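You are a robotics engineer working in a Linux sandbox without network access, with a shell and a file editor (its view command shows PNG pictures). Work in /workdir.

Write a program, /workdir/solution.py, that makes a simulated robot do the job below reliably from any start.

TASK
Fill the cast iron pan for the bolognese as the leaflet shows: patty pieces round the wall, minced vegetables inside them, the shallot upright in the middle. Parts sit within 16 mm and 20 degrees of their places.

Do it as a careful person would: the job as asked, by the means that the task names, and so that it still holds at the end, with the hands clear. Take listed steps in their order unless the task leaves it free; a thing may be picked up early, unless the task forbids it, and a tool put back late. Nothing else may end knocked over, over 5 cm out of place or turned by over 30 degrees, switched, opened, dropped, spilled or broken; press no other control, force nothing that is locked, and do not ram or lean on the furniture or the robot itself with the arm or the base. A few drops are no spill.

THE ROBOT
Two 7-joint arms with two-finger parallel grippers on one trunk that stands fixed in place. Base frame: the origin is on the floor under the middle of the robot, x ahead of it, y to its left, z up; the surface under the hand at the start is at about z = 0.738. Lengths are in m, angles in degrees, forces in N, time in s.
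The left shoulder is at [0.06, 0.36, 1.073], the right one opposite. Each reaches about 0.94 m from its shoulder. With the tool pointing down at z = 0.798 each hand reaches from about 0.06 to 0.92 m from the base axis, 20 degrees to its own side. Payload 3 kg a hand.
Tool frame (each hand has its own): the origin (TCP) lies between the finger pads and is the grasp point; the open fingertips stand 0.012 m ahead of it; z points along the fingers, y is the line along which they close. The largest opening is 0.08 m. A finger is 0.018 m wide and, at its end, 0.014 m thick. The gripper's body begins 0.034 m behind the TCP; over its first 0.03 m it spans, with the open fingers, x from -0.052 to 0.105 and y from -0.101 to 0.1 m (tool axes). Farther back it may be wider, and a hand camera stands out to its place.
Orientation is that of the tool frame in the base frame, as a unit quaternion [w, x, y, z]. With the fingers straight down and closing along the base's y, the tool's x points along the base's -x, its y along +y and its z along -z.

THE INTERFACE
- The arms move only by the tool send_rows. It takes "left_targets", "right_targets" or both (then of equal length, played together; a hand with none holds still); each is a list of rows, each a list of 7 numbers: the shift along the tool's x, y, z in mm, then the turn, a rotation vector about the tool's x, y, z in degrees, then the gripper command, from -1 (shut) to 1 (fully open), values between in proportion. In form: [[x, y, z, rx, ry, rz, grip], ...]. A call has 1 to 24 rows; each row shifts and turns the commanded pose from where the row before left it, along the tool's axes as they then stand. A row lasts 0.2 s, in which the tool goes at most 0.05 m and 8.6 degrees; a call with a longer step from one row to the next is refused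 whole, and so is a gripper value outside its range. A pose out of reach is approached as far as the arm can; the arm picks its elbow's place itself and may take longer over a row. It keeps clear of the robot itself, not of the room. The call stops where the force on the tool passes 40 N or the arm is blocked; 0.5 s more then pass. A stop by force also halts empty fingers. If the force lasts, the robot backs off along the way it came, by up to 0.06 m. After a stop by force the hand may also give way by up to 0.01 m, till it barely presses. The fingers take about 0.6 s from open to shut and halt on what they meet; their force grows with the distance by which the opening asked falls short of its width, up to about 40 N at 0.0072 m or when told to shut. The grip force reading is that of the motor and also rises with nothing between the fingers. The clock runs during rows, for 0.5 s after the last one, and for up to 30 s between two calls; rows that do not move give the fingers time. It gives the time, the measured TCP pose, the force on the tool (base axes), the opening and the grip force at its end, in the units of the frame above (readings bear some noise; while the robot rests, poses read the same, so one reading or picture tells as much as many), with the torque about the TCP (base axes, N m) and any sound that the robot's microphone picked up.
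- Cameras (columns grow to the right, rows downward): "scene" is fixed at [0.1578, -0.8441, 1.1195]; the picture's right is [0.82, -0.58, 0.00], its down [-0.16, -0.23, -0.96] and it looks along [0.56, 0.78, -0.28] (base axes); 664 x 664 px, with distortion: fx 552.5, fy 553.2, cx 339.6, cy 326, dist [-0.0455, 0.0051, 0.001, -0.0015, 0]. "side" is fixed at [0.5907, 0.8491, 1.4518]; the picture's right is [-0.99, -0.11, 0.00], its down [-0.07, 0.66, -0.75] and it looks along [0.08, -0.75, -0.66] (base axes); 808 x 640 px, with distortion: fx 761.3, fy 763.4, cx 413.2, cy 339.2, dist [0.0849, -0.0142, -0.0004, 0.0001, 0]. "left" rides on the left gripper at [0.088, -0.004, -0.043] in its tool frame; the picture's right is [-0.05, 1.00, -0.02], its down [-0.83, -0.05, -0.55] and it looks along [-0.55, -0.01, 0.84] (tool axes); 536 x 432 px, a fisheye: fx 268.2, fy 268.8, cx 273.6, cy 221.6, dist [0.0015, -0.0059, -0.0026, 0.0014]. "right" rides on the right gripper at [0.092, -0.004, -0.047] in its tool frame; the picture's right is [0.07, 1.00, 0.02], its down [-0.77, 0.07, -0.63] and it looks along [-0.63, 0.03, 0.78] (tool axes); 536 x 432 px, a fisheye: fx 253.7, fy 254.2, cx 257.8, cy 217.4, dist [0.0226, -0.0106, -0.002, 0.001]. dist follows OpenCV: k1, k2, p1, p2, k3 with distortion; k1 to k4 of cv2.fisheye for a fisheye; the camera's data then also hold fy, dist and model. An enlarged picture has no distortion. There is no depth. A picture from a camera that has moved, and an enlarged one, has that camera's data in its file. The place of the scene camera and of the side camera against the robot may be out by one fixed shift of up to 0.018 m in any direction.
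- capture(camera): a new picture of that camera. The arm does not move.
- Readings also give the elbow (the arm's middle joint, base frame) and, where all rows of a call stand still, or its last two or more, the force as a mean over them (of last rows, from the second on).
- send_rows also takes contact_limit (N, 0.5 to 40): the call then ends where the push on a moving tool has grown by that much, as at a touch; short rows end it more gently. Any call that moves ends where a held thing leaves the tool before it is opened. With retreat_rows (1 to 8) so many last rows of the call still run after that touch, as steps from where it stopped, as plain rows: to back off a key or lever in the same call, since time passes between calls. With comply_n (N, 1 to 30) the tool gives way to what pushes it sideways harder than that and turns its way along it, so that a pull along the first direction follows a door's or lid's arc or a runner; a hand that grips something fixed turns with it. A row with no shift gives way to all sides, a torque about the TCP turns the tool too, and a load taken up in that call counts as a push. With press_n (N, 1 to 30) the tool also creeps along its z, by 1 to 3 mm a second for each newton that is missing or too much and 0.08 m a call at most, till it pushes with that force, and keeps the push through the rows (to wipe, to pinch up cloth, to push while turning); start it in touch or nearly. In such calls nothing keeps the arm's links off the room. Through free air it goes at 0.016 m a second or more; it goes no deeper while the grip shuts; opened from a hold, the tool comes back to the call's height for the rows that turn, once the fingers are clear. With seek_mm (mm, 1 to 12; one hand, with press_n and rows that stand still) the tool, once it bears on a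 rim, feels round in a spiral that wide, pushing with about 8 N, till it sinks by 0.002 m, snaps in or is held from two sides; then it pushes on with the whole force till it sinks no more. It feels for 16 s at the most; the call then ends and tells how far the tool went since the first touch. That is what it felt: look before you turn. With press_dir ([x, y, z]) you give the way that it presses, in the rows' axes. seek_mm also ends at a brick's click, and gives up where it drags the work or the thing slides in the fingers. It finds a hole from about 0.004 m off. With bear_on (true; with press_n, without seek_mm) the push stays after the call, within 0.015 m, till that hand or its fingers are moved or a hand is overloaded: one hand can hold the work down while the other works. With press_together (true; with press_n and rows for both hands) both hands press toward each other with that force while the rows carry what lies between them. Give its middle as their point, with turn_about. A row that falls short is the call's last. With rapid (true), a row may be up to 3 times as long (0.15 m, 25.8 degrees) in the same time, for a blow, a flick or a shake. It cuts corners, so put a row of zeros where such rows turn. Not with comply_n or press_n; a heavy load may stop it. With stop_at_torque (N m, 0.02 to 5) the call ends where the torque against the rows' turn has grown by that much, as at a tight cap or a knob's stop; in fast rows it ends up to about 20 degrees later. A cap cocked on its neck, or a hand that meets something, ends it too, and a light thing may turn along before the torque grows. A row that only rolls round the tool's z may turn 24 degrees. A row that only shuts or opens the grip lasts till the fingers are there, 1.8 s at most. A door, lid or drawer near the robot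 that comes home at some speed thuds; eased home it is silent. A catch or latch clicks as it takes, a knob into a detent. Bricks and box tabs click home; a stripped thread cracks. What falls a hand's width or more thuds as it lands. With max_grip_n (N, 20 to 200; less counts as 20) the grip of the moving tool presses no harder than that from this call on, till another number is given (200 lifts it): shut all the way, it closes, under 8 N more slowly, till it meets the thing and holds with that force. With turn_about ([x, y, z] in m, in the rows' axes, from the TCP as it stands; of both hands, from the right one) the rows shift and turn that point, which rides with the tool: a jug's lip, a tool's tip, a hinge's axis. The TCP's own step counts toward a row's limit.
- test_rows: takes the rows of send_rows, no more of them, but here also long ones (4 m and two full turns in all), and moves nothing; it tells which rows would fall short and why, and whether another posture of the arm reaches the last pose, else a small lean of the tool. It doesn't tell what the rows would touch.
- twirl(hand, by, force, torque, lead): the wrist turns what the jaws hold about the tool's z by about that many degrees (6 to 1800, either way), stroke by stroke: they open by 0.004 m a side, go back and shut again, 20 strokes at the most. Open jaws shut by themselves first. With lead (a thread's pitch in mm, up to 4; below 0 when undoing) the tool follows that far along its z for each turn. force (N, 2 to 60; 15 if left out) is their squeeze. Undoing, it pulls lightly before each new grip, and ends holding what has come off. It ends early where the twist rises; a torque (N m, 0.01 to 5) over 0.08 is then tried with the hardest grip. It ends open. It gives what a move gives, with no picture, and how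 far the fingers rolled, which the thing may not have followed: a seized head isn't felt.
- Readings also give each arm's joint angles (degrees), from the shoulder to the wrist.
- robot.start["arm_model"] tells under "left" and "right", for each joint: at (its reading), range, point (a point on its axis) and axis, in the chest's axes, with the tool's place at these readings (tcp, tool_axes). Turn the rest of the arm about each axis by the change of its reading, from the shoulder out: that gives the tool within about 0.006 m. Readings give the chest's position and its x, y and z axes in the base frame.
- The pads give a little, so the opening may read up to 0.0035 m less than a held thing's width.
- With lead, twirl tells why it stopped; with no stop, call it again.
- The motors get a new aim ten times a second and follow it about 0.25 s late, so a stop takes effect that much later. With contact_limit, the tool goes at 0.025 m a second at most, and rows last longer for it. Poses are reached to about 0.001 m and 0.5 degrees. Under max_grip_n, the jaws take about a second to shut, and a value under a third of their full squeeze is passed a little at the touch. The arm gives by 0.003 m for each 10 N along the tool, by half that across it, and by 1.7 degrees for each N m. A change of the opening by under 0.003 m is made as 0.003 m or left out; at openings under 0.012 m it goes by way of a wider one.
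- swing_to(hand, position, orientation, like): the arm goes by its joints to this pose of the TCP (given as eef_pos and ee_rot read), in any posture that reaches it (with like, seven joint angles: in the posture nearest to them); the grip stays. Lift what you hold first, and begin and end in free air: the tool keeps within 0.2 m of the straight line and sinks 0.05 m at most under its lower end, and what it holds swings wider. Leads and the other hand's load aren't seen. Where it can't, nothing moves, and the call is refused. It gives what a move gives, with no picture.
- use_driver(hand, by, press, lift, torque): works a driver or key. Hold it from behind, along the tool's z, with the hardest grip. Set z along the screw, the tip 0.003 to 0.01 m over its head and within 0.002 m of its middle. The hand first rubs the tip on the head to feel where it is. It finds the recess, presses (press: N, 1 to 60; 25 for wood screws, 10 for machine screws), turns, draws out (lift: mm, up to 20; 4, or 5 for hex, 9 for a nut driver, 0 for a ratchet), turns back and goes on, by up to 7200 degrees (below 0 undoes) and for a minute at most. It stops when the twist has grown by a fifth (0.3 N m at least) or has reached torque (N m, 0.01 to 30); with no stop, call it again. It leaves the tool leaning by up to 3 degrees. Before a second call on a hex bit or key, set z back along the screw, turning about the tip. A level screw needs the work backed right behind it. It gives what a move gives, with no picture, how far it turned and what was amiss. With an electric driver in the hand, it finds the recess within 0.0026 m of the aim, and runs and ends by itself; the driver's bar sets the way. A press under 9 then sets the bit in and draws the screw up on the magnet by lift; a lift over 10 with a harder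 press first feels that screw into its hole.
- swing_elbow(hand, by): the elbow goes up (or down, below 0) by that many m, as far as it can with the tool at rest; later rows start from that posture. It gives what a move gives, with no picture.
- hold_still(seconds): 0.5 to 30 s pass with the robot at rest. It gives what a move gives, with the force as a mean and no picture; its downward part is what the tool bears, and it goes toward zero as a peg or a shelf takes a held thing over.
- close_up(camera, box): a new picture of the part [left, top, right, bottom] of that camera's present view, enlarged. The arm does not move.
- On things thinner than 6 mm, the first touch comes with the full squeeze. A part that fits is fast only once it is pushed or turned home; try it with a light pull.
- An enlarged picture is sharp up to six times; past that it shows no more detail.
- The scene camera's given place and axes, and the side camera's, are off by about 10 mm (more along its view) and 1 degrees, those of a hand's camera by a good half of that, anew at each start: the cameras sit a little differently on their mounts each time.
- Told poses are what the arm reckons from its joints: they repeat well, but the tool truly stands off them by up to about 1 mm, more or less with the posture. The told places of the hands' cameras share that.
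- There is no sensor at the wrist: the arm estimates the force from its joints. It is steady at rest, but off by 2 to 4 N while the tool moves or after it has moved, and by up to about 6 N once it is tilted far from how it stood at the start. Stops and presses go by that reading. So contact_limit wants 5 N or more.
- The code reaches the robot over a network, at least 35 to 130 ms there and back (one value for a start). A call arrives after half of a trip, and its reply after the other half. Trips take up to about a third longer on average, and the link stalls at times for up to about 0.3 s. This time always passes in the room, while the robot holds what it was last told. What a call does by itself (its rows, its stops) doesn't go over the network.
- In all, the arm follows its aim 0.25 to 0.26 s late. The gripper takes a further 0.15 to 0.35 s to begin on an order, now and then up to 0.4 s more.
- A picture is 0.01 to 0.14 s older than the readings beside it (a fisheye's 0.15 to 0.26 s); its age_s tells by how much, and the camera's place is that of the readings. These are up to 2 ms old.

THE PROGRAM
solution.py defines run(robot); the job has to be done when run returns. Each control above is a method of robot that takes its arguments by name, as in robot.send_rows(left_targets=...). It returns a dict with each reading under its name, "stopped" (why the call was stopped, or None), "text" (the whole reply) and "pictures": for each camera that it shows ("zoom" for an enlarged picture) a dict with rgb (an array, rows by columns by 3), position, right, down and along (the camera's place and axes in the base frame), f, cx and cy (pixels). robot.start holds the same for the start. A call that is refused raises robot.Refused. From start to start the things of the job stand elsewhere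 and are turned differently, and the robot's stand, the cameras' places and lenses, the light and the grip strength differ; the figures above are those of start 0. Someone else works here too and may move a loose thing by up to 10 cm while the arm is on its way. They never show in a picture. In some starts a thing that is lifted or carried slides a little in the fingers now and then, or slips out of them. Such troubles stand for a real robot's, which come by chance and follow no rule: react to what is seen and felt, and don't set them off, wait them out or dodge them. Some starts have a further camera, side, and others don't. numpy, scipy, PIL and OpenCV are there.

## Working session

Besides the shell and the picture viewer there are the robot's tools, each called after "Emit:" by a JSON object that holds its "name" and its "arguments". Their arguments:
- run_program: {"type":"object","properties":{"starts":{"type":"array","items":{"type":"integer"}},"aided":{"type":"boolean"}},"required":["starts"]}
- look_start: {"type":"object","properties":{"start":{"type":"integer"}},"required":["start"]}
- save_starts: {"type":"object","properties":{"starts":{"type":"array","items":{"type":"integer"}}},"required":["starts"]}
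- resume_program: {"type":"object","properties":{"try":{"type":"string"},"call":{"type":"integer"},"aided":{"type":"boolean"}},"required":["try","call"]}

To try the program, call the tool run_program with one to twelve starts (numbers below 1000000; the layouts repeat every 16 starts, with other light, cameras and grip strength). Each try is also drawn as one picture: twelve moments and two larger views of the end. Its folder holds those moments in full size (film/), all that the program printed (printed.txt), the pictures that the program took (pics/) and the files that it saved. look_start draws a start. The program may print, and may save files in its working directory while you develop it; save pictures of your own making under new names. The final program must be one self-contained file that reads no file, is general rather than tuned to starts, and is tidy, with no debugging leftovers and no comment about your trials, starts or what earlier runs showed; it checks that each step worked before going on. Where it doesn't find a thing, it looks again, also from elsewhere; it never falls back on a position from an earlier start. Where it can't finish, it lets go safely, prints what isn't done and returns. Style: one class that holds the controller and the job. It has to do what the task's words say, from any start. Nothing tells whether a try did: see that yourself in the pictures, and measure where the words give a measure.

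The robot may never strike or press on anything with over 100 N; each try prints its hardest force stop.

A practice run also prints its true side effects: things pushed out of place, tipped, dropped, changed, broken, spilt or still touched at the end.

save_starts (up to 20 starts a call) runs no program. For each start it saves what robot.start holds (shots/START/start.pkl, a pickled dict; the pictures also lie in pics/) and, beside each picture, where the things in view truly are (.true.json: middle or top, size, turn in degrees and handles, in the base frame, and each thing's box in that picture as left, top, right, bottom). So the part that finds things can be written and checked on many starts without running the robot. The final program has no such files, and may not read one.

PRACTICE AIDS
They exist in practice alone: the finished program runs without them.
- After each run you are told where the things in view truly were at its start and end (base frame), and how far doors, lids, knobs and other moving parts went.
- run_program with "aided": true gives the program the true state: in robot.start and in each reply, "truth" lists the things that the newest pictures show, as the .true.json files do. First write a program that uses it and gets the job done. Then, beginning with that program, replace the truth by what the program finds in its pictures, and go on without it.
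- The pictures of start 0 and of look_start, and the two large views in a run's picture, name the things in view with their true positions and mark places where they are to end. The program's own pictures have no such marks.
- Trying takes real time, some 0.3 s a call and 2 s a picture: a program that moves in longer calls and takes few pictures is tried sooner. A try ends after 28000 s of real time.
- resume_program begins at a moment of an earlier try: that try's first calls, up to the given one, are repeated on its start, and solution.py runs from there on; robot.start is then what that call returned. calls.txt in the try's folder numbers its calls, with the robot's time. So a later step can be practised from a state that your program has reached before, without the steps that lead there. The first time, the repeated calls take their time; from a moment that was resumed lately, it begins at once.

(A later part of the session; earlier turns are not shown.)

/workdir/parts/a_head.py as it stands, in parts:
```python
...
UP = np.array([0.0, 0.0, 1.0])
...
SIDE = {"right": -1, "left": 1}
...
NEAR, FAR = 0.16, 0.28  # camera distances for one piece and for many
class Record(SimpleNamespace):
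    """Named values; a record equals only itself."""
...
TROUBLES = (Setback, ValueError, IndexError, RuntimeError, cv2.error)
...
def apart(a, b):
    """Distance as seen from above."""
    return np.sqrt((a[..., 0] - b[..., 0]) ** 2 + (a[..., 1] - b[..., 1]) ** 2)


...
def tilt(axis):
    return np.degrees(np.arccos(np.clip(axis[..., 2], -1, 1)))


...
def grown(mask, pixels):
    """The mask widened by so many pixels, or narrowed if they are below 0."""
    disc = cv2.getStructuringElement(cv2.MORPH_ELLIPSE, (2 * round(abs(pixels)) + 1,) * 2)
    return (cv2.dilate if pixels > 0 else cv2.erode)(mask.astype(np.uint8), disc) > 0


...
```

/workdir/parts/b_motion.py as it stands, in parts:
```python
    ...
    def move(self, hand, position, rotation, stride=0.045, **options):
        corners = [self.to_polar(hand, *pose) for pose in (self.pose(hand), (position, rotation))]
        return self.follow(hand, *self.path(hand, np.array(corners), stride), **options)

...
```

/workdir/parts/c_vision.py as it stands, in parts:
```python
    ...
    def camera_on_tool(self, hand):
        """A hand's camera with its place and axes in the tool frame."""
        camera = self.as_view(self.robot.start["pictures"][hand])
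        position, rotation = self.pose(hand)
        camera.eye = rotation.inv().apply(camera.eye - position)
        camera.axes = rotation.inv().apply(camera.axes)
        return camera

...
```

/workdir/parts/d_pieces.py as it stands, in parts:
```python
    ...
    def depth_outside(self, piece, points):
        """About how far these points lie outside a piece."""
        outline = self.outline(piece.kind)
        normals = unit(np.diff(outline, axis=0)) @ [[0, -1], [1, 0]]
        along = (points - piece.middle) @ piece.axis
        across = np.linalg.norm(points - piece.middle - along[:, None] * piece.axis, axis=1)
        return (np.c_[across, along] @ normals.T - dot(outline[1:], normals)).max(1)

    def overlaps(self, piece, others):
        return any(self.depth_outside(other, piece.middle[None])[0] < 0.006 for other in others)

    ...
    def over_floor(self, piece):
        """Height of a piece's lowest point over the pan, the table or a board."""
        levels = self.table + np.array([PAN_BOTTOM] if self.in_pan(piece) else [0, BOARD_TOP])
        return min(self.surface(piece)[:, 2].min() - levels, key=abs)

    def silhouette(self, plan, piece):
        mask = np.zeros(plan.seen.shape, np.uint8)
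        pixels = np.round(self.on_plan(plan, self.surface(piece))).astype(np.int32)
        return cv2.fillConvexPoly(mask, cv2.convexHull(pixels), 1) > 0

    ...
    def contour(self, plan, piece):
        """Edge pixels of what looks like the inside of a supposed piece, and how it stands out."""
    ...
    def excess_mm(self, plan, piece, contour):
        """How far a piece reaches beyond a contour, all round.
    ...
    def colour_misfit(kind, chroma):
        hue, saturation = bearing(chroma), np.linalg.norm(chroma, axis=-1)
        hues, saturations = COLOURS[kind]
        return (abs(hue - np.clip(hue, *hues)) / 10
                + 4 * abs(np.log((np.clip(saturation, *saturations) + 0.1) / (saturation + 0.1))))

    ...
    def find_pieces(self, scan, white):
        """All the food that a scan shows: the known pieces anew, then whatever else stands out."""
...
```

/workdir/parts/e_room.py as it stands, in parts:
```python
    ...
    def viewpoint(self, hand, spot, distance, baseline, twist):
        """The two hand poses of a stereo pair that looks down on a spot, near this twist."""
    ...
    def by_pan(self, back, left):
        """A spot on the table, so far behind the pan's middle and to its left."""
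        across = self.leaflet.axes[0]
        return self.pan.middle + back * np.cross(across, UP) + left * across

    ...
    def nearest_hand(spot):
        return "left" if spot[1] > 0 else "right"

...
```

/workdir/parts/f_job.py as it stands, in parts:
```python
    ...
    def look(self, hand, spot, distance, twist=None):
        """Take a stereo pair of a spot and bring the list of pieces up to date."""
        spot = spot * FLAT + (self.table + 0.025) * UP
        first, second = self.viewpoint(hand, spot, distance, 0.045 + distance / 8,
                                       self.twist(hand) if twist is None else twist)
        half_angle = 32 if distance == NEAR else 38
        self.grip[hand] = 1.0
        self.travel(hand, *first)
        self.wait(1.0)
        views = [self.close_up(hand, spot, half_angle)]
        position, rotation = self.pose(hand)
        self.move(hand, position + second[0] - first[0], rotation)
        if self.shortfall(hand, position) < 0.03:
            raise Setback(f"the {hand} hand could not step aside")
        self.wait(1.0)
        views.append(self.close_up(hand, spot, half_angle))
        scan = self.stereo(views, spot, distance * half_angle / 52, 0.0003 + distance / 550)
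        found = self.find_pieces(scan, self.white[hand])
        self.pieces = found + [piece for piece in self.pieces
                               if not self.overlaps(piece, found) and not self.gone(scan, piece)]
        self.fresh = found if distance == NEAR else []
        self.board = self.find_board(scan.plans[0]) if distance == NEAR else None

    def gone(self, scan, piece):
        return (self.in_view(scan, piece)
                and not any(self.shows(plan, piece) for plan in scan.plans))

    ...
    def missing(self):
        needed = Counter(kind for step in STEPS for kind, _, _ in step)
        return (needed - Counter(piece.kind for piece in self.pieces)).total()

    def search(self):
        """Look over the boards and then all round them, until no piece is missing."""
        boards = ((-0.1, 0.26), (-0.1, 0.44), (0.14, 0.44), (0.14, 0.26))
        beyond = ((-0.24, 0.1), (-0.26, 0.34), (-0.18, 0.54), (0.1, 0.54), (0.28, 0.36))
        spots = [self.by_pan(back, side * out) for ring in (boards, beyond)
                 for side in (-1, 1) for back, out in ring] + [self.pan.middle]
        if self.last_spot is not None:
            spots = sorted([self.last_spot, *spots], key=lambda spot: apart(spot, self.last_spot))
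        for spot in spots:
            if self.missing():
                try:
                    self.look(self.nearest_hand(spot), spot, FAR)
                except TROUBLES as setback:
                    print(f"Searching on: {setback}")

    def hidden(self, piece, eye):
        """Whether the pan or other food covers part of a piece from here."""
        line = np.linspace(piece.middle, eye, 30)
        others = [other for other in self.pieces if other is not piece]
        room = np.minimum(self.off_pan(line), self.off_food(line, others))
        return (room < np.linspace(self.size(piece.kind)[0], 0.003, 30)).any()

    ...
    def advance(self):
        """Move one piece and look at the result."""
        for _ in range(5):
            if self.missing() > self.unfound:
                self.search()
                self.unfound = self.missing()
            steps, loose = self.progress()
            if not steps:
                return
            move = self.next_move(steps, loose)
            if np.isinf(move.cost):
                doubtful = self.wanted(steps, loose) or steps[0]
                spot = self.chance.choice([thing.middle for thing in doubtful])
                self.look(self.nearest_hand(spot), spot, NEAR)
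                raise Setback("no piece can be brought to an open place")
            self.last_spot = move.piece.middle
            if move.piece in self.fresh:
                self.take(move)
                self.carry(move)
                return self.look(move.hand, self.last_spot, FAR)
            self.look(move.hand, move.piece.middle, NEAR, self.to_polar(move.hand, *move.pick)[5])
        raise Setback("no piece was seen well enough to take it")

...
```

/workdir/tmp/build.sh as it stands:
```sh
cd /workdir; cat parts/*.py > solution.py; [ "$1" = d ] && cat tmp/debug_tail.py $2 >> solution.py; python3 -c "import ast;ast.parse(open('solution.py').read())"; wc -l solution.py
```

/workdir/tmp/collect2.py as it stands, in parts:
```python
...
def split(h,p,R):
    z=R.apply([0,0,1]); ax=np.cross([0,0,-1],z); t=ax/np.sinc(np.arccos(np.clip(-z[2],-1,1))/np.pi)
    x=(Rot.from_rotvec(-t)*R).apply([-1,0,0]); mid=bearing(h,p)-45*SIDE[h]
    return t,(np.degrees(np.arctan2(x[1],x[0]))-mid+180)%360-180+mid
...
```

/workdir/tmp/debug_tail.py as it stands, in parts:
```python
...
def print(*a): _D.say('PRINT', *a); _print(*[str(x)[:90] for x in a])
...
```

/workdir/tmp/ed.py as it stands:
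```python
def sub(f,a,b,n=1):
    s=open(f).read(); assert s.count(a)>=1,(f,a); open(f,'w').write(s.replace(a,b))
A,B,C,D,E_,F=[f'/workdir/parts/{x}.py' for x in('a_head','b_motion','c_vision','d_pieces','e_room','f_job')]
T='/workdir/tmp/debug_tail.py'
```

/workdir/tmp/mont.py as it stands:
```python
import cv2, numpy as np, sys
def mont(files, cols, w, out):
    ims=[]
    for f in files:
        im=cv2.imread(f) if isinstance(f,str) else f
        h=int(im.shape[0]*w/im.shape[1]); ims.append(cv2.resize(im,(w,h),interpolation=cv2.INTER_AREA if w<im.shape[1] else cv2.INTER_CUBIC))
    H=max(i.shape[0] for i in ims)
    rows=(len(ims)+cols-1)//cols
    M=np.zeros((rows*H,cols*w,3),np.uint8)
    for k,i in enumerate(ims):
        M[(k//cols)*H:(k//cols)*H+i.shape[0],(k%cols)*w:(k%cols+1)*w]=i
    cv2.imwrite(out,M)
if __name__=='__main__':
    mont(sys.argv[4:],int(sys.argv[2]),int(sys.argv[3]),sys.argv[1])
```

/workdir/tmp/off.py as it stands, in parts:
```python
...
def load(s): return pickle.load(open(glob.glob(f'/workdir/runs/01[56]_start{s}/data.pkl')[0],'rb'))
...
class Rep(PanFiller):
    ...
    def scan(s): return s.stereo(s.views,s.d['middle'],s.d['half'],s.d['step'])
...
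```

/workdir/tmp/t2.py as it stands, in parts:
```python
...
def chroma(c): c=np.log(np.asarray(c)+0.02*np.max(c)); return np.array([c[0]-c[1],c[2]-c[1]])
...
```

```bash
cd /workdir; grep -v "CREEP\|CARRY" runs/023_start260/log.txt | cut -c1-230 | grep -v "LOOK.* F " | head -90
```

```text
[1386] MOUNT {'right': array([ 0.002,  0.003,  0.003, -0.001,  0.003,  0.007]), 'left': array([-0.001, -0.002, -0.001, -0.01 ,  0.008, -0.   ])}
[1397] ELBOW right [ 114.   30. -136.  152.   26.   53. -140.] [  -9.   -7.    8.  130.    2.   57. -121.] None [141.8 152.   48.7] 0.0
[1556] ELBOW left [ -16.   62.   39.   58.  -71.   51. -114.] [  -8.   57.   22.   59.  -54.   44. -118.] None [0.2 0.8 1. ] 0.1
[1578] LOOK d20 N 0.5s pa(0.886,-0.252 z-0.4 t3 D1.6)
[1578] TAKE right patty [ 0.886 -0.252  0.756] t0 -> [0.59  0.056 0.761] cost 9.1 slack 12 lean 24/24 rise 9.5/10.5
[1593] STOP right stopped in row 1 (right hand): the held thing left the tool; the commanded pose is now the measured one [0.8866, -0.2529, 0.7658] [1.6, 1.0, 1.8]
[1597] PINCH 36.5 45.0:0.1 42.0:0.1 39.0:0.0 37.1:2.5 37.1:2.6m True
[1602] ELBOW right [-21.  69.  44.  65. -50.  39.   7.] [ -5.  60.  17.  68. -13.  31.  -9.] None [ 0.  -0.7  0. ] 2.8
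[1632] LOOK d24 N 0.2s ce(0.780,-0.173 z11.0 t2 D0.5) ce(0.787,-0.242 z11.3 t1 D0.6)
[1632] TAKE right celery [ 0.78  -0.173  0.765] t0 -> [0.723 0.024 0.76 ] cost 2.1 slack 12 lean 0/0 rise 6.0/7.0
[1644] STOP right stopped in row 1 (right hand): the held thing left the tool; the commanded pose is now the measured one [0.7808, -0.173, 0.7709] [1.8, 0.8, 0.4]
[1649] PINCH 27.0 35.6:0.0 32.6:0.1 29.6:0.0 27.4:1.5 27.4:1.7m True
[1653] ELBOW right [-10.  57.  36.  73. -35.  61. -99.] [  -1.   52.   22.   74.  -21.   57. -105.] None [0.1 0.3 0.1] 1.7
[1680] LOOK d28 N 0.1s ce(0.787,-0.243 z10.4 t1 D0.4)
[1680] TAKE right celery [ 0.787 -0.243  0.765] t0 -> [0.644 0.055 0.76 ] cost 2.0 slack 12 lean 0/0 rise 6.0/7.0
[1693] STOP right stopped in row 1 (right hand): the held thing left the tool; the commanded pose is now the measured one [0.7878, -0.2432, 0.7712] [-0.6, 0.6, -0.3]
[1698] PINCH 27.0 35.5:0.0 32.5:0.0 29.5:0.0 27.2:1.8 27.2:1.6m True
[1732] LOOK d32 N 0.1s ca(0.839,0.523 z9.8 t5 D1.1) on(0.761,0.500 z10.0 t3 D1.2)
[1732] TAKE left carrot [0.839 0.523 0.765] t0 -> [0.678 0.081 0.76 ] cost 3.4 slack 12 lean 12/12 rise 9.5/10.5
[1744] STOP left stopped in row 1 (left hand): the held thing left the tool; the commanded pose is now the measured one [0.8384, 0.5224, 0.7744] [2.5, -1.1, -1.0]
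[1749] PINCH 27.0 35.9:0.1 32.9:0.1 29.9:0.2 27.5:1.3 27.5:1.5m True
[1781] LOOK d36 N 0.1s on(0.761,0.500 z9.1 t6 D1.4)
[1781] TAKE left onion [0.761 0.5   0.765] t0 -> [0.65  0.013 0.76 ] cost 2.9 slack 12 lean 6/6 rise 9.5/10.5
[1794] STOP left stopped in row 1 (left hand): the held thing left the tool; the commanded pose is now the measured one [0.761, 0.5009, 0.7744] [0.4, -0.4, -1.1]
[1799] PINCH 27.0 35.5:0.1 32.5:0.0 29.5:0.0 27.2:1.6 27.2:1.8m True
[1836] LOOK d40 N 0.1s ca(0.759,-0.374 z10.7 t3 D0.6)
[1836] TAKE right carrot [ 0.759 -0.374  0.765] t0 -> [ 0.689 -0.002  0.76 ] cost 6.4 slack 12 lean 0/0 rise 9.5/10.5
[1853] PINCH 27.0 36.5:0.0 33.5:0.0 30.5:0.1 28.2:1.6 28.1:1.4m True
[1888] LOOK d44 N 0.5s ce(0.644,0.054 z4.9 t1 D0.5) ce(0.722,0.023 z4.0 t3 D0.6) ca(0.677,0.082 z4.6 t5 D0.7) ca(0.688,-0.005 z4.2 t3 D1.0) pa(0.669,0.131 z5.2 t4 D1.1) pa(0.725,0.125 z4.3 t5 D1.3) pa(0.775,0.023 z4.9 t13 D2.1) pa
[1888] PRINT Trying again: no piece can be brought to an open place
[1920] ELBOW right [ -22.  -33.   72.  159.   -4.   16. -110.] [  7. -15.  35. 155. -53.  27. -76.] None [ 0.3 -0.3  0.6] 0.1
[2034] ELBOW left [ -16.   62.   40.   57.  -71.   52. -114.] [  -8.   58.   23.   58.  -55.   45. -117.] None [ 0.1 -0.2  0.3] 0.2
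[2107] LOOK d65 N 0.6s ce(0.722,0.023 z3.3 t2 D0.5) ce(0.644,0.054 z3.3 t2 D0.6) ca(0.677,0.082 z3.4 t2 D0.6) on(0.649,0.012 z3.1 t2 D1.1) pa(0.726,0.124 z3.3 t4 D1.3) pa(0.768,0.081 z3.0 t6 D1.3) pa(0.776,0.023 z3.2 t4 D1.8)
[2107] PRINT Trying again: no piece can be brought to an open place
[2132] ELBOW left [-104.  -35.  138.  103.  -19.   39.  -94.] [  -1.   -7.    1.  130.   -0.   57. -116.] None [-76.5 389.1  89.8] 0.1
[2335] ELBOW left [-112.  -33.   97.  138.   -5.   30.  -97.] [   3.   -7.   -3.  130.   -0.   58. -112.] None [   8.6 -195.6   91.4] 0.1
[2343] LOOK d86 N 0.5s ce(0.722,0.023 z4.0 t4 D0.6) ca(0.677,0.082 z4.0 t3 D0.6) pa(0.669,0.131 z4.7 t4 D1.0) pa(0.726,0.124 z4.2 t3 D1.2) pa(0.776,0.023 z4.0 t1 D1.7) pa(0.767,0.081 z4.2 t8 D2.1)
[2343] PRINT Trying again: no piece can be brought to an open place
[2565] LOOK d107 N 1.7s ce(0.644,0.054 z4.3 t3 D0.6) ce(0.722,0.023 z3.6 t3 D0.6) ca(0.677,0.081 z4.3 t4 D0.7) ca(0.688,-0.005 z3.9 t5 D0.9) pa(0.726,0.124 z4.3 t2 D1.2) pa(0.669,0.131 z4.6 t3 D1.2) pa(0.768,0.081 z3.5 t8 D2.4) pa
[2565] PRINT Trying again: no piece can be brought to an open place
[2609] ELBOW left [-135.   51.  116.  149.  -49.   69.  -51.] [  1.  -7.  -1. 129.   0.  57. -89.] None [ 142.2 -151.5   50. ] 0.0
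[2777] ELBOW right [-56. -28.  61. 156. -19.  41. -74.] [-29. -16.  32. 154. -39.  48. -60.] None [-0.1  0.2  0.3] 0.0
[2799] LOOK d128 N 1.5s ce(0.722,0.023 z3.9 t6 D0.5) ce(0.644,0.054 z4.4 t4 D0.6) ca(0.677,0.081 z4.6 t5 D0.7) ca(0.688,-0.005 z4.0 t3 D0.8) pa(0.668,0.131 z5.1 t4 D1.1) pa(0.726,0.124 z4.3 t3 D1.2) pa(0.776,0.024 z6.1 t25 D2.4) p
[2799] PRINT Trying again: no piece can be brought to an open place
[2845] ELBOW left [ -43.  -34.   81.  142.   21.   42. -112.] [-31. -16.  69. 143.  -8.  40. -91.] None [ 0.1  0.2 -0.1] 0.0
[2901] ELBOW left [-74. -50.  86. 143.  19.  58. -85.] [-24.  -5.  34. 142. -33.  64. -44.] None [ 0.5  0.3 -0.5] 0.1
[3032] LOOK d149 N 1.0s ce(0.722,0.023 z4.1 t4 D0.6) ca(0.677,0.082 z4.8 t7 D0.8) pa(0.726,0.124 z4.7 t4 D1.2) pa(0.670,0.130 z5.2 t4 D1.2) pa(0.776,0.023 z3.6 t8 D2.0) pa(0.768,0.081 z3.8 t8 D2.3)
[3032] PRINT Trying again: no piece can be brought to an open place
[3114] LOOK d157 N 0.1s on(0.799,0.285 z10.6 t3 D1.2)
[3114] TAKE left onion [0.799 0.285 0.765] t0 -> [0.717 0.066 0.76 ] cost 6.2 slack 12 lean 6/6 rise 9.5/10.5
[3137] PINCH 27.0 36.1:0.1 33.1:0.0 30.1:0.1 27.6:1.2 27.5:1.1m 27.0:1.1 27.0:1.3m True
[3147] ELBOW left [-23.  61.  46.  73. -51.  66. -70.] [ -2.  50.  13.  75. -19.  56. -83.] None [0.4 0.2 0.4] 0.6
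[3179] LOOK d161 N 0.2s sh(0.878,0.337 z9.7 t0 D1.1)
[3179] TAKE left shallot [0.878 0.337 0.778] t0 -> [0.683 0.04  0.773] cost 6.1 slack 12 lean 24/24 rise 9.5/10.5
[3195] PINCH 30.8 39.5:0.0 36.5:0.0 33.5:0.0 31.8:3.0 31.8:3.1m True
[3221] PRINT The pan is filled.
```

View /workdir/runs/023_start260/film.png

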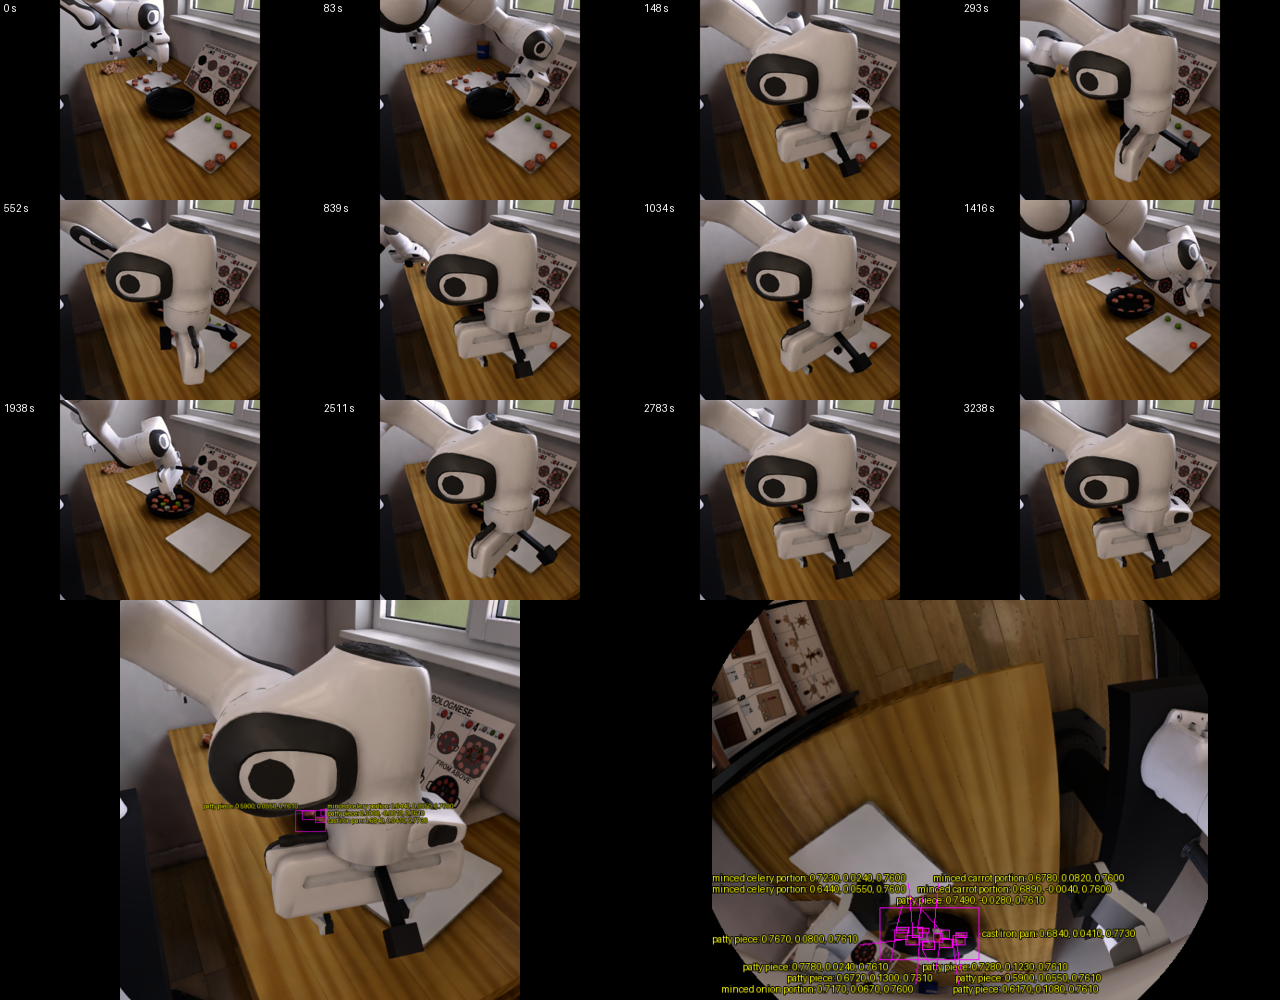

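```bash
cd /workdir/tmp; cat off.py; cat t18.py; grep "LOOK.* F " ../runs/023_start260/log.txt | grep -v "pa(.*pa(.*pa(" | awk 'NF>5' | cut -c1-200 | head -50
```

```text
import pickle,sys,numpy as np,cv2,glob,time
sys.path.insert(0,'/workdir/tmp')
from mont import mont
np.set_printoptions(suppress=True,precision=2,linewidth=170)
exec(''.join(open(f).read() for f in sorted(glob.glob('/workdir/parts/*.py'))))
def load(s): return pickle.load(open(glob.glob(f'/workdir/runs/01[56]_start{s}/data.pkl')[0],'rb'))
FIX=pickle.load(open('/workdir/tmp/fix.pkl','rb'))
class Off(PanFiller):
    def __init__(s,n):
        s.d=load(n); PanFiller.__init__(s,Record(start=s.d['start'])); s.T=s.d['truth']; t=s.T[0]; s.table=t['centre'][2]-t['size'][2]/2
        s.true_pan=Record(middle=np.array(t['centre'])*FLAT,radius=min(t['size'][:2])/2,angle=t['yaw']); s.pan=s.true_pan
        for h in SIDE: s.mount_error[h]=FIX[n,h]
    def views(s,tag,h=None,margin=0.004):
        out=[]
        for l in s.d['log']:
            if l['tag']==tag and h in(None,l['hand']): s.state=l['state']; s.h=l['hand']; out.append(s.hand_view(l['hand'],l['pic'],margin))
        return out
    if not hasattr(PanFiller,'pose'):
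        def pose(s,h): q=s.state[h+'_ee_rot']; return np.array(s.state[h+'_eef_pos']),Rotation.from_quat([*q[1:],q[0]])
        def opening(s,h): return s.state[h+'_gripper_width']
        def hand_boxes(s,w): return np.array([[(0,w/2+0.007,0.003),(0.009,0.007,0.0095)],[(0,w/2+0.0105,-0.0115),(0.0105,0.0105,0.005)],[(0,w/2+0.013,-0.027),(0.0105,0.013,0.0105)]])
def show(rgb): return (255*np.clip(rgb[...,::-1]/np.percentile(rgb,99.5),0,1)**0.8).astype(np.uint8).copy()
CORN={160:(262,113,477,146),161:(335,164,567,163),162:(274,176,490,176),163:(305,130,515,112),164:(218,135,442,133),165:(238,161,447,132),166:(300,128,512,133),167:(268,170,475,178),168:(305,131,522,158),169:(240,130,468,122),170:(308,140,520,166),171:(250,150,474,122)}
def leaf(o,n):
    if n>171: o.leaflet=Record(**pickle.load(open('/workdir/tmp/leaf.pkl','rb'))[n]); return
    c=np.array(CORN[n]).reshape(2,2); P=np.c_[1.15-c[:,1]*0.002+0.012,0.7-c[:,0]*0.002,[o.table]*2]
    a=unit(P[0]-P[1]); back=np.cross(a,UP); sl=0.5*back+0.866*UP
    o.leaflet=Record(foot=P.mean(0),axes=np.array([a,sl,0.5*UP-0.866*back]),half=apart(*P)/2)
def scan_of(o,tag,X,half=0.09,step=0.0006):
    vs=o.views(tag)
    if not vs: return None
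    vs=vs[-2:] if len(vs)<5 else [vs[-4],vs[-1]]
    return o.stereo(vs,np.array([X[0],X[1],o.table+0.025]),half,step)
def whites(o):
    for h in SIDE:
        vs=o.views('cal',h); o.white[h]=o.white_of([o.plan_view(v,o.pan.middle+(0,0.34*SIDE[h],o.table+0.01),0.15,0.002) for v in vs[1:3]])
def draw(o,scan,ps):
    im=show(scan.plans[0].rgb)
    for p in ps:
        px=o.on_plan(scan.plans[0],o.surface(p)).astype(np.int32); cv2.polylines(im,[cv2.convexHull(px)],True,(255,0,0),1)
        cv2.putText(im,f'{p.kind[:2]}{p.doubt:.1f}/{tilt(p.axis):.0f}',tuple(px.min(0).tolist()),0,0.45,(0,0,0),1)
    return im
def rec(x):
    if isinstance(x,dict): return Record(**{k:(v.astype(np.float32) if k=='rgb' else v) for k,v in x.items()})
    return [rec(a) for a in x] if isinstance(x,list) else x
class Rep(PanFiller):
    def __init__(s,f):
        d=s.d=pickle.load(open(f,'rb')); s.state=d['state']; s.table=d['table']; s.white=d['white']; s.setbacks=0; s.chance=np.random.default_rng(0); s.board=None; s.fresh=[]
        for k in('pan','leaflet','pieces','views','view','piece','table_end'): setattr(s,k,rec(d.get(k)))
        if not s.table_end and s.pan: s.table_end=Record(point=s.pan.middle+(0,-0.62,0),outward=heading(-90.))
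        s.hand=d['hand']
    def scan(s): return s.stereo(s.views,s.d['middle'],s.d['half'],s.d['step'])
    def settle(s,p,o):
        p.raw=(round(1000*(p.middle[2]-s.table-s.size(p.kind)[1]),1),round(float(tilt(p.axis)))); PanFiller.settle(s,p,o)
def rep(run,n): return Rep(glob.glob(f'/workdir/runs/*{run}/d{n:03d}_*.pkl')[-1])
def brief(f): return ' '.join(f"{p.kind[:2]}({p.middle[0]:.3f},{p.middle[1]:.3f} z{p.raw[0]} t{p.raw[1]} D{p.doubt:.1f})" for p in f)
from off import *
ims=[]
for a in sys.argv[1:]:
    run,n=a.split(':'); o=rep(run,int(n)); sc=o.scan(); t=time.time(); ps=o.find_pieces(sc,o.white[o.hand]); print(a,'N' if sc.step<0.0007 else 'F',len(ps),brief([p for p in ps if len(ps)<5 or p.raw[1]>14 or p.kind=='shallot']))
    im=draw(o,sc,ps); b=o.find_board(sc.plans[0])
    if b is not None:
        pl=sc.plans[0]; r=pl.points-pl.eye; P=pl.eye+r*(o.table+0.01-pl.eye[2])/r[...,2:]; im[abs((P[...,:2]@b[:,:2].T+b[:,2]).max(-1))<0.0006]=(0,0,255)
    for p in ps:
        c,_=o.contour(sc.plans[0],p)
        if c is not None: cv2.polylines(im,[c.astype(np.int32)],True,(0,255,0),1)
    cv2.putText(im,a,(4,16),0,0.55,(0,0,255),2); ims.append(im)
mont(ims,min(4,len(ims)),370,'a.png')
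[1403] LOOK d1 F 0.5s ce(0.780,-0.172 z9.8 t10 D0.9) ce(0.787,-0.243 z10.2 t4 D1.2)
[1410] LOOK d2 F 0.2s ca(0.757,-0.375 z11.5 t4 D0.8)
[1418] LOOK d3 F 1.0s ca(0.758,-0.375 z10.7 t8 D0.9) pa(0.887,-0.252 z0.8 t8 D2.1)
[1426] LOOK d4 F 1.3s ce(0.787,-0.242 z8.8 t16 D0.8) ce(0.780,-0.173 z11.9 t10 D1.0) ca(0.759,-0.375 z11.4 t7 D1.1) pa(0.886,-0.253 z0.1 t10 D2.4)
[1445] LOOK d6 F 1.2s on(0.760,0.502 z9.8 t4 D2.4)
[1453] LOOK d7 F 0.7s sh(0.878,0.339 z9.9 t0 D1.1) ca(0.839,0.526 z8.6 t30 D1.8) on(0.761,0.501 z8.9 t31 D2.2)
[1460] LOOK d8 F 1.0s sh(0.878,0.337 z10.0 t0 D1.2) ca(0.839,0.524 z10.3 t14 D1.6)
[1473] LOOK d9 F 0.8s pa(0.602,-0.000 z3.4 t5 D1.8)
[1497] LOOK d12 F 0.2s ca(0.759,-0.375 z10.8 t12 D0.8)
[1505] LOOK d13 F 0.5s pa(0.887,-0.252 z0.2 t3 D1.9)
[1516] LOOK d14 F 4.5s pa(0.676,0.129 z-0.2 t6 D2.7) pa(0.620,0.109 z0.9 t5 D2.8)
[1545] LOOK d17 F 1.0s ca(0.839,0.524 z8.3 t25 D1.3) on(0.761,0.502 z9.8 t9 D2.6)
[1553] LOOK d18 F 1.1s ca(0.839,0.525 z11.2 t14 D1.5) sh(0.878,0.338 z9.8 t0 D1.2)
[1918] LOOK d47 F 0.6s ce(0.644,0.056 z3.1 t9 D1.1) on(0.650,0.014 z2.8 t4 D1.1) pa(0.592,0.055 z4.2 t10 D1.5) pa(0.602,-0.001 z4.0 t7 D1.7)
[1931] LOOK d48 F 0.5s pa(0.590,0.053 z4.2 t10 D1.7)
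[1960] LOOK d51 F 0.2s sh(0.878,0.337 z10.1 t0 D1.3)
[2032] LOOK d58 F 0.6s sh(0.878,0.338 z9.7 t0 D1.2)
[2056] LOOK d60 F 0.4s sh(0.878,0.338 z9.8 t0 D1.3)
[2154] LOOK d69 F 0.7s pa(0.676,0.131 z2.5 t14 D2.8)
[2183] LOOK d72 F 0.2s sh(0.878,0.338 z10.1 t0 D1.2)
[2259] LOOK d79 F 0.4s sh(0.878,0.338 z9.4 t0 D1.2)
[2384] LOOK d90 F 2.5s pa(0.591,0.053 z3.2 t3 D2.4) pa(0.669,0.130 z5.3 t21 D3.2)
[2414] LOOK d93 F 0.4s sh(0.878,0.338 z10.0 t0 D1.3)
[2489] LOOK d100 F 0.6s sh(0.878,0.338 z9.9 t0 D1.1)
[2596] LOOK d110 F 1.0s pa(0.644,-0.045 z3.7 t4 D1.8) pa(0.591,0.056 z3.4 t11 D2.4)
[2645] LOOK d114 F 0.2s sh(0.878,0.337 z10.1 t0 D1.3)
[2721] LOOK d121 F 0.2s sh(0.879,0.338 z9.4 t0 D1.2)
[2829] LOOK d131 F 1.2s on(0.649,0.013 z4.8 t2 D1.1) ca(0.686,-0.003 z4.1 t10 D1.5) pa(0.644,-0.045 z4.0 t8 D2.2)
[2866] LOOK d134 F 2.3s pa(0.672,0.128 z3.6 t9 D2.7)
[2875] LOOK d135 F 0.4s sh(0.878,0.338 z10.0 t0 D1.3)
[2928] LOOK d140 F 2.3s ca(0.470,0.690 z3.7 t55 D2.3)
[2952] LOOK d142 F 0.8s sh(0.878,0.338 z9.8 t0 D1.1)
[2980] LOOK d144 F 0.2s sh(0.878,0.337 z7.5 t0 D1.1)
[3064] LOOK d152 F 0.2s pa(0.592,0.056 z3.6 t7 D1.8) pa(0.644,-0.045 z3.7 t7 D2.0)
[3076] LOOK d153 F 1.1s pa(0.675,0.131 z2.2 t9 D2.8)
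[3107] LOOK d156 F 0.4s sh(0.878,0.337 z10.1 t0 D1.3) on(0.797,0.286 z7.5 t36 D3.1)
```

```bash
cd /workdir/tmp; export OMP_NUM_THREADS=1 OPENBLAS_NUM_THREADS=1; python3 t18.py 023_start260:8 023_start260:51 023_start260:60 023_start260:72 023_start260:156 023_start260:157 023_start260:140 023_start260:6
```

```text
023_start260:8 F 2 sh(0.878,0.337 z10.0 t0 D1.2) ca(0.839,0.524 z10.3 t14 D1.6)
023_start260:51 F 1 sh(0.878,0.337 z10.1 t0 D1.3)
023_start260:60 F 1 sh(0.878,0.338 z9.8 t0 D1.3)
023_start260:72 F 1 sh(0.878,0.338 z10.1 t0 D1.2)
023_start260:156 F 2 sh(0.878,0.337 z10.1 t0 D1.3) on(0.797,0.286 z7.5 t36 D3.1)
023_start260:157 N 1 on(0.799,0.285 z10.6 t3 D1.2)
023_start260:140 F 1 ca(0.470,0.690 z3.7 t55 D2.3)
023_start260:6 F 1 on(0.760,0.502 z9.8 t4 D2.4)
```

View /workdir/tmp/a.png

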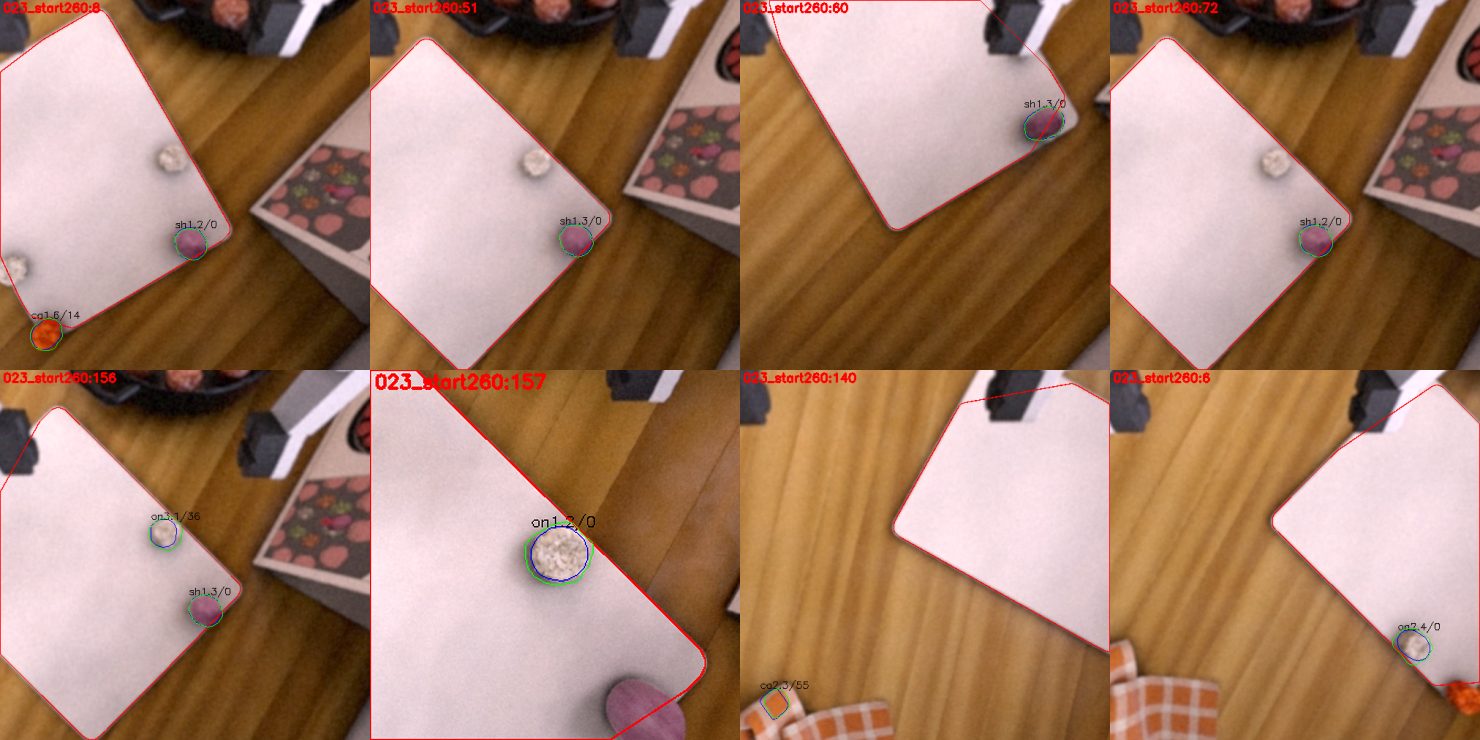

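```bash
cd /workdir/tmp; export OMP_NUM_THREADS=1 OPENBLAS_NUM_THREADS=1; cat t48.py; cat > t50.py <<'E'
from off import *
class R2(Rep):
    def fit_piece(s,scan,p):
        r=Rep.fit_piece(s,scan,p)
        if np.isfinite(r.doubt):
            cs=[s.contour(pl,r) for pl in scan.plans]
            ex=[np.round([s.excess_mm(pl,r,c[0]).mean(),abs(s.excess_mm(pl,r,c[0])).mean(),c[1]],2) if c[0] is not None else None for pl,c in zip(scan.plans,cs)]
            core=grown(s.silhouette(scan.plans[0],r),-0.002/scan.step); ch=np.median(scan.plans[0].chroma[core],0); d=abs(1000*s.depth_outside(r,scan.points[core&scan.sure]))
            print('   ',r.kind,r.middle.round(3)*1000,int(tilt(r.axis)),'D%.1f'%r.doubt,ex,'col%.1f'%s.colour_misfit(r.kind,ch),'dep%.1f in%.2f'%(np.minimum(d,4).mean(),(d<2.5).sum()/core.sum()),'fl%.1f'%(1000*s.over_floor(r)))
        else: print('   ',r.kind,r.middle.round(3)*1000,'inf')
        return r
for a in sys.argv[1:]:
    run,n=a.split(':'); o=R2(glob.glob(f'/workdir/runs/*{run}/d{int(n):03d}_*.pkl')[-1]); print(a); sc=o.scan(); o.find_pieces(sc,o.white[o.hand])
E
python3 t50.py 023_start260:51 023_start260:72 023_start260:93
```

```text
# first search of every run against the places where the pieces were later taken
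from off import *
import re,json
from multiprocessing import Pool
LAY={}
for d in sorted(glob.glob('/workdir/runs/01[89]*')+glob.glob('/workdir/runs/02*')):
    try: t=open(d+'/log.txt').read()
    except OSError: continue
    T=[(k,np.array(p.split(),float)) for k,p in re.findall(r'TAKE \w+ (\w+) \[([^\]]*)\]',t)]
    if len(T)==17 and 'is filled' in t: LAY.setdefault(int(d[-3:])%16,[]).extend(T)
def job(d):
    L=[]
    for l in open(d+'/log.txt'):
        m=re.search(r'LOOK d(\d+) (.)',l)
        if m and m[2]=='N': break
        if m: L.append(int(m[1]))
    known=[]; out=''; T=LAY.get(int(d[-3:])%16,[]); margin=9; t0=time.time()
    for n in L:
        o=rep(d[-3:],n); o.pieces=known; sc=o.scan(); F=[]; fp=o.fit_piece
        o.fit_piece=lambda s,p:(F.append(fp(s,p)),F[-1])[1]
        f=o.find_pieces(sc,o.white[o.hand]); known=f+[p for p in known if not o.overlaps(p,f) and not o.gone(sc,p)]
        for p in f:
            ks={k for k,x in T if apart(x,p.middle)<0.012}
            if T and p.kind not in ks: out+=f' {n}:{brief([p])}!={ks}'
            r=[q for q in F if q.kind!=p.kind and apart(q.middle,p.middle)<0.015 and q.doubt<p.doubt+0.5]
            if r: out+=f' {n}:{p.kind[:2]}{p.doubt:.1f}~{r[0].kind[:2]}{r[0].doubt:.1f}'
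    return f'{d[-3:]}{"" if T else "?"} n{len(known)}'+out
with Pool(2) as P: print(*P.map(job,sorted(glob.glob('/workdir/runs/01[89]*')+glob.glob('/workdir/runs/020*'))),sep=' | ')
023_start260:51
    shallot [878. 337. 778.] 0 D1.3 [array([-0.33,  0.47,  0.99]), array([0.12, 0.48, 0.99])] col0.0 dep2.0 in0.03 fl0.1
    shallot [878. 337. 778.] 0 D1.3 [array([-0.43,  0.49,  0.99]), array([-0.06,  0.48,  0.99])] col0.0 dep1.7 in0.03 fl0.1
    onion [795. 299. 758.] inf
023_start260:72
    shallot [878. 338. 778.] 0 D1.2 [array([-0.3 ,  0.51,  0.99]), array([0.03, 0.35, 0.99])] col0.0 dep3.7 in0.00 fl0.1
    shallot [878. 338. 778.] 0 D1.2 [array([-0.31,  0.52,  0.99]), array([0.19, 0.32, 0.99])] col0.0 dep3.7 in0.00 fl0.1
023_start260:93
    shallot [878. 338. 778.] 0 D1.3 [array([-0.24,  0.48,  0.99]), array([-0.  ,  0.44,  0.99])] col0.0 dep2.1 in0.07 fl0.0
    shallot [878. 338. 778.] 0 D1.3 [array([-0.24,  0.49,  0.99]), array([-0.  ,  0.43,  0.99])] col0.0 dep2.1 in0.07 fl0.0
    onion [798. 288. 760.] 49 D4.0 [array([-1.69,  1.88,  0.57]), array([-1.68,  1.79,  0.57])] col0.0 dep1.3 in0.42 fl-0.5
    onion [802. 285. 761.] 75 D5.1 [array([-2.24,  2.45,  0.45]), array([-2.19,  2.49,  0.42])] col0.0 dep1.7 in0.32 fl0.8
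    onion [801. 284. 761.] 60 D4.5 [array([-2.19,  2.25,  0.48]), array([-2.37,  2.55,  0.46])] col0.0 dep1.6 in0.38 fl0.9
    onion [801. 285. 761.] 43 D4.8 [array([-2.19,  2.4 ,  0.51]), array([-2.24,  2.39,  0.49])] col0.0 dep1.8 in0.33 fl-0.0
```

```bash
cd /workdir/tmp; export OMP_NUM_THREADS=1 OPENBLAS_NUM_THREADS=1; cat > t51.py <<'E'
from off import *
import re
im=np.full((700,1300,3),255,np.uint8); seen=set()
def px(b,l): return (int(650-l*1000),int(350-b*1000))
for d in sorted(glob.glob('/workdir/runs/01[89]*')+glob.glob('/workdir/runs/020*')):
    t=open(d+'/log.txt').read()
    T=[(k,np.array(p.split(),float)) for k,p in re.findall(r'TAKE \w+ (\w+) \[([^\]]*)\]',t)]
    o=Rep(sorted(glob.glob(d+'/d00[3-9]_scan.pkl'))[0]); a=o.leaflet.axes[0]; seen.add(int(d[-3:])%16)
    for k,p in T:
        q=p-o.pan.middle; cv2.circle(im,px(q@np.cross(a,UP),q@a),4,(0,0,255) if k=='onion' else (0,0,0),-1)
for b in np.arange(-0.3,0.31,0.1): cv2.line(im,px(b,-1),px(b,1),(200,200,200)); cv2.putText(im,f'{b:.1f}',px(b,0.64),0,0.5,0)
for l in np.arange(-0.6,0.61,0.1): cv2.line(im,px(-1,l),px(1,l),(200,200,200)); cv2.putText(im,f'{l:.1f}',px(0.33,l),0,0.5,0)
cv2.imwrite('a.png',im); print(seen)
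E
python3 t51.py
```

```text
{0, 1, 2, 3, 4, 5, 6, 7, 8, 9, 10, 11, 12, 13, 14, 15}
```

View /workdir/tmp/a.png

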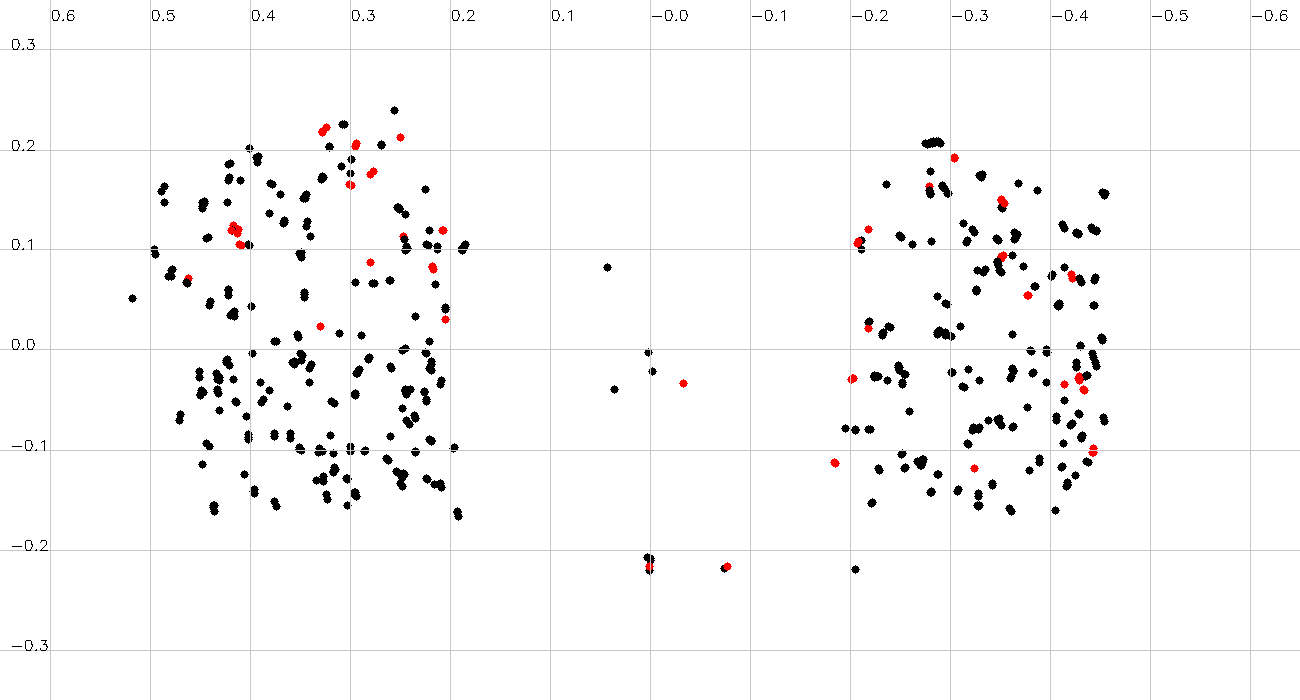

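```bash
cd /workdir/tmp; python3 - <<'E'
from ed import *
s=open(F).read()
a=s.index('    def search(self):'); b=s.index('    def hidden(self')
new='''    def search(self):
        """While a piece is missing, look over the boards from afar, closely, and all round them."""
        sweeps = ((FAR, ((-0.1, 0.26), (-0.1, 0.44), (0.14, 0.44), (0.14, 0.26))),
                  (NEAR, tuple(product((0.18, 0.08, -0.02, -0.12), (0.24, 0.34, 0.44)))),
                  (FAR, ((-0.24, 0.1), (-0.26, 0.34), (-0.18, 0.54), (0.1, 0.54), (0.28, 0.36))))
        last = self.last_spot
        for distance, offsets in sweeps:
            spots = [self.by_pan(back, side * out) for side in (-1, 1) for back, out in offsets]
            spots.append(self.pan.middle)
            if last is not None:
                spots = sorted([last, *spots], key=lambda spot: (
                    self.nearest_hand(spot) != self.nearest_hand(last), apart(spot, last)))
            for spot in spots:
                if not self.missing():
                    return
                try:
                    self.look(self.nearest_hand(spot), spot, distance)
                except TROUBLES as setback:
                    print(f"Searching on: {setback}")

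'''
open(F,'w').write(s[:a]+new+s[b:])
E
sh build.sh d; cat > t52.py <<'E'
# are the close search spots viewable in every layout?
from off import *
seen=set()
for d in sorted(glob.glob('/workdir/runs/01[89]*')+glob.glob('/workdir/runs/020*')):
    L=int(d[-3:])%16
    if L in seen: continue
    seen.add(L); o=Rep(sorted(glob.glob(d+'/d00[3-9]_scan.pkl'))[0]); o.robot=Record(start=pickle.load(open('/workdir/shots/0/start.pkl','rb'))); st=o.state; o.state=o.robot.start; o.camera={h:o.camera_on_tool(h) for h in SIDE}; o.state=st; bad=[]
    for side in(-1,1):
        for b,out in product((0.18, 0.08, -0.02, -0.12), (0.24, 0.34, 0.44)):
            sp=o.by_pan(b,side*out)+(o.table+0.025)*UP
            try: o.viewpoint(o.nearest_hand(sp),sp,NEAR,0.065,0)
            except Setback: bad.append((b,side*out))
    print(L,bad,end='; ')
E
python3 t52.py
```

```text
1449 solution.py
0 []; 1 []; 2 []; 3 []; 4 []; 6 []; 8 []; 9 []; 10 []; 11 []; 12 []; 14 []; 5 []; 7 []; 13 []; 15 []; 
```

```bash
cd /workdir/tmp; python3 - <<'E'
from ed import *
sub(F,'''        self.pieces = found + [piece for piece in self.pieces
                               if not self.overlaps(piece, found) and not self.gone(scan, piece)]
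''','''        self.pieces = found + [piece for piece in self.pieces if piece.doubt < 5
                               and not self.overlaps(piece, found) and not self.gone(scan, piece)]
''')
sub(F,'''                return self.look(move.hand, self.last_spot, FAR)
''','''                return self.look(move.hand, self.last_spot, FAR)
            move.piece.doubt += 1
''')
E
sh build.sh d
```

```text
1450 solution.py
```

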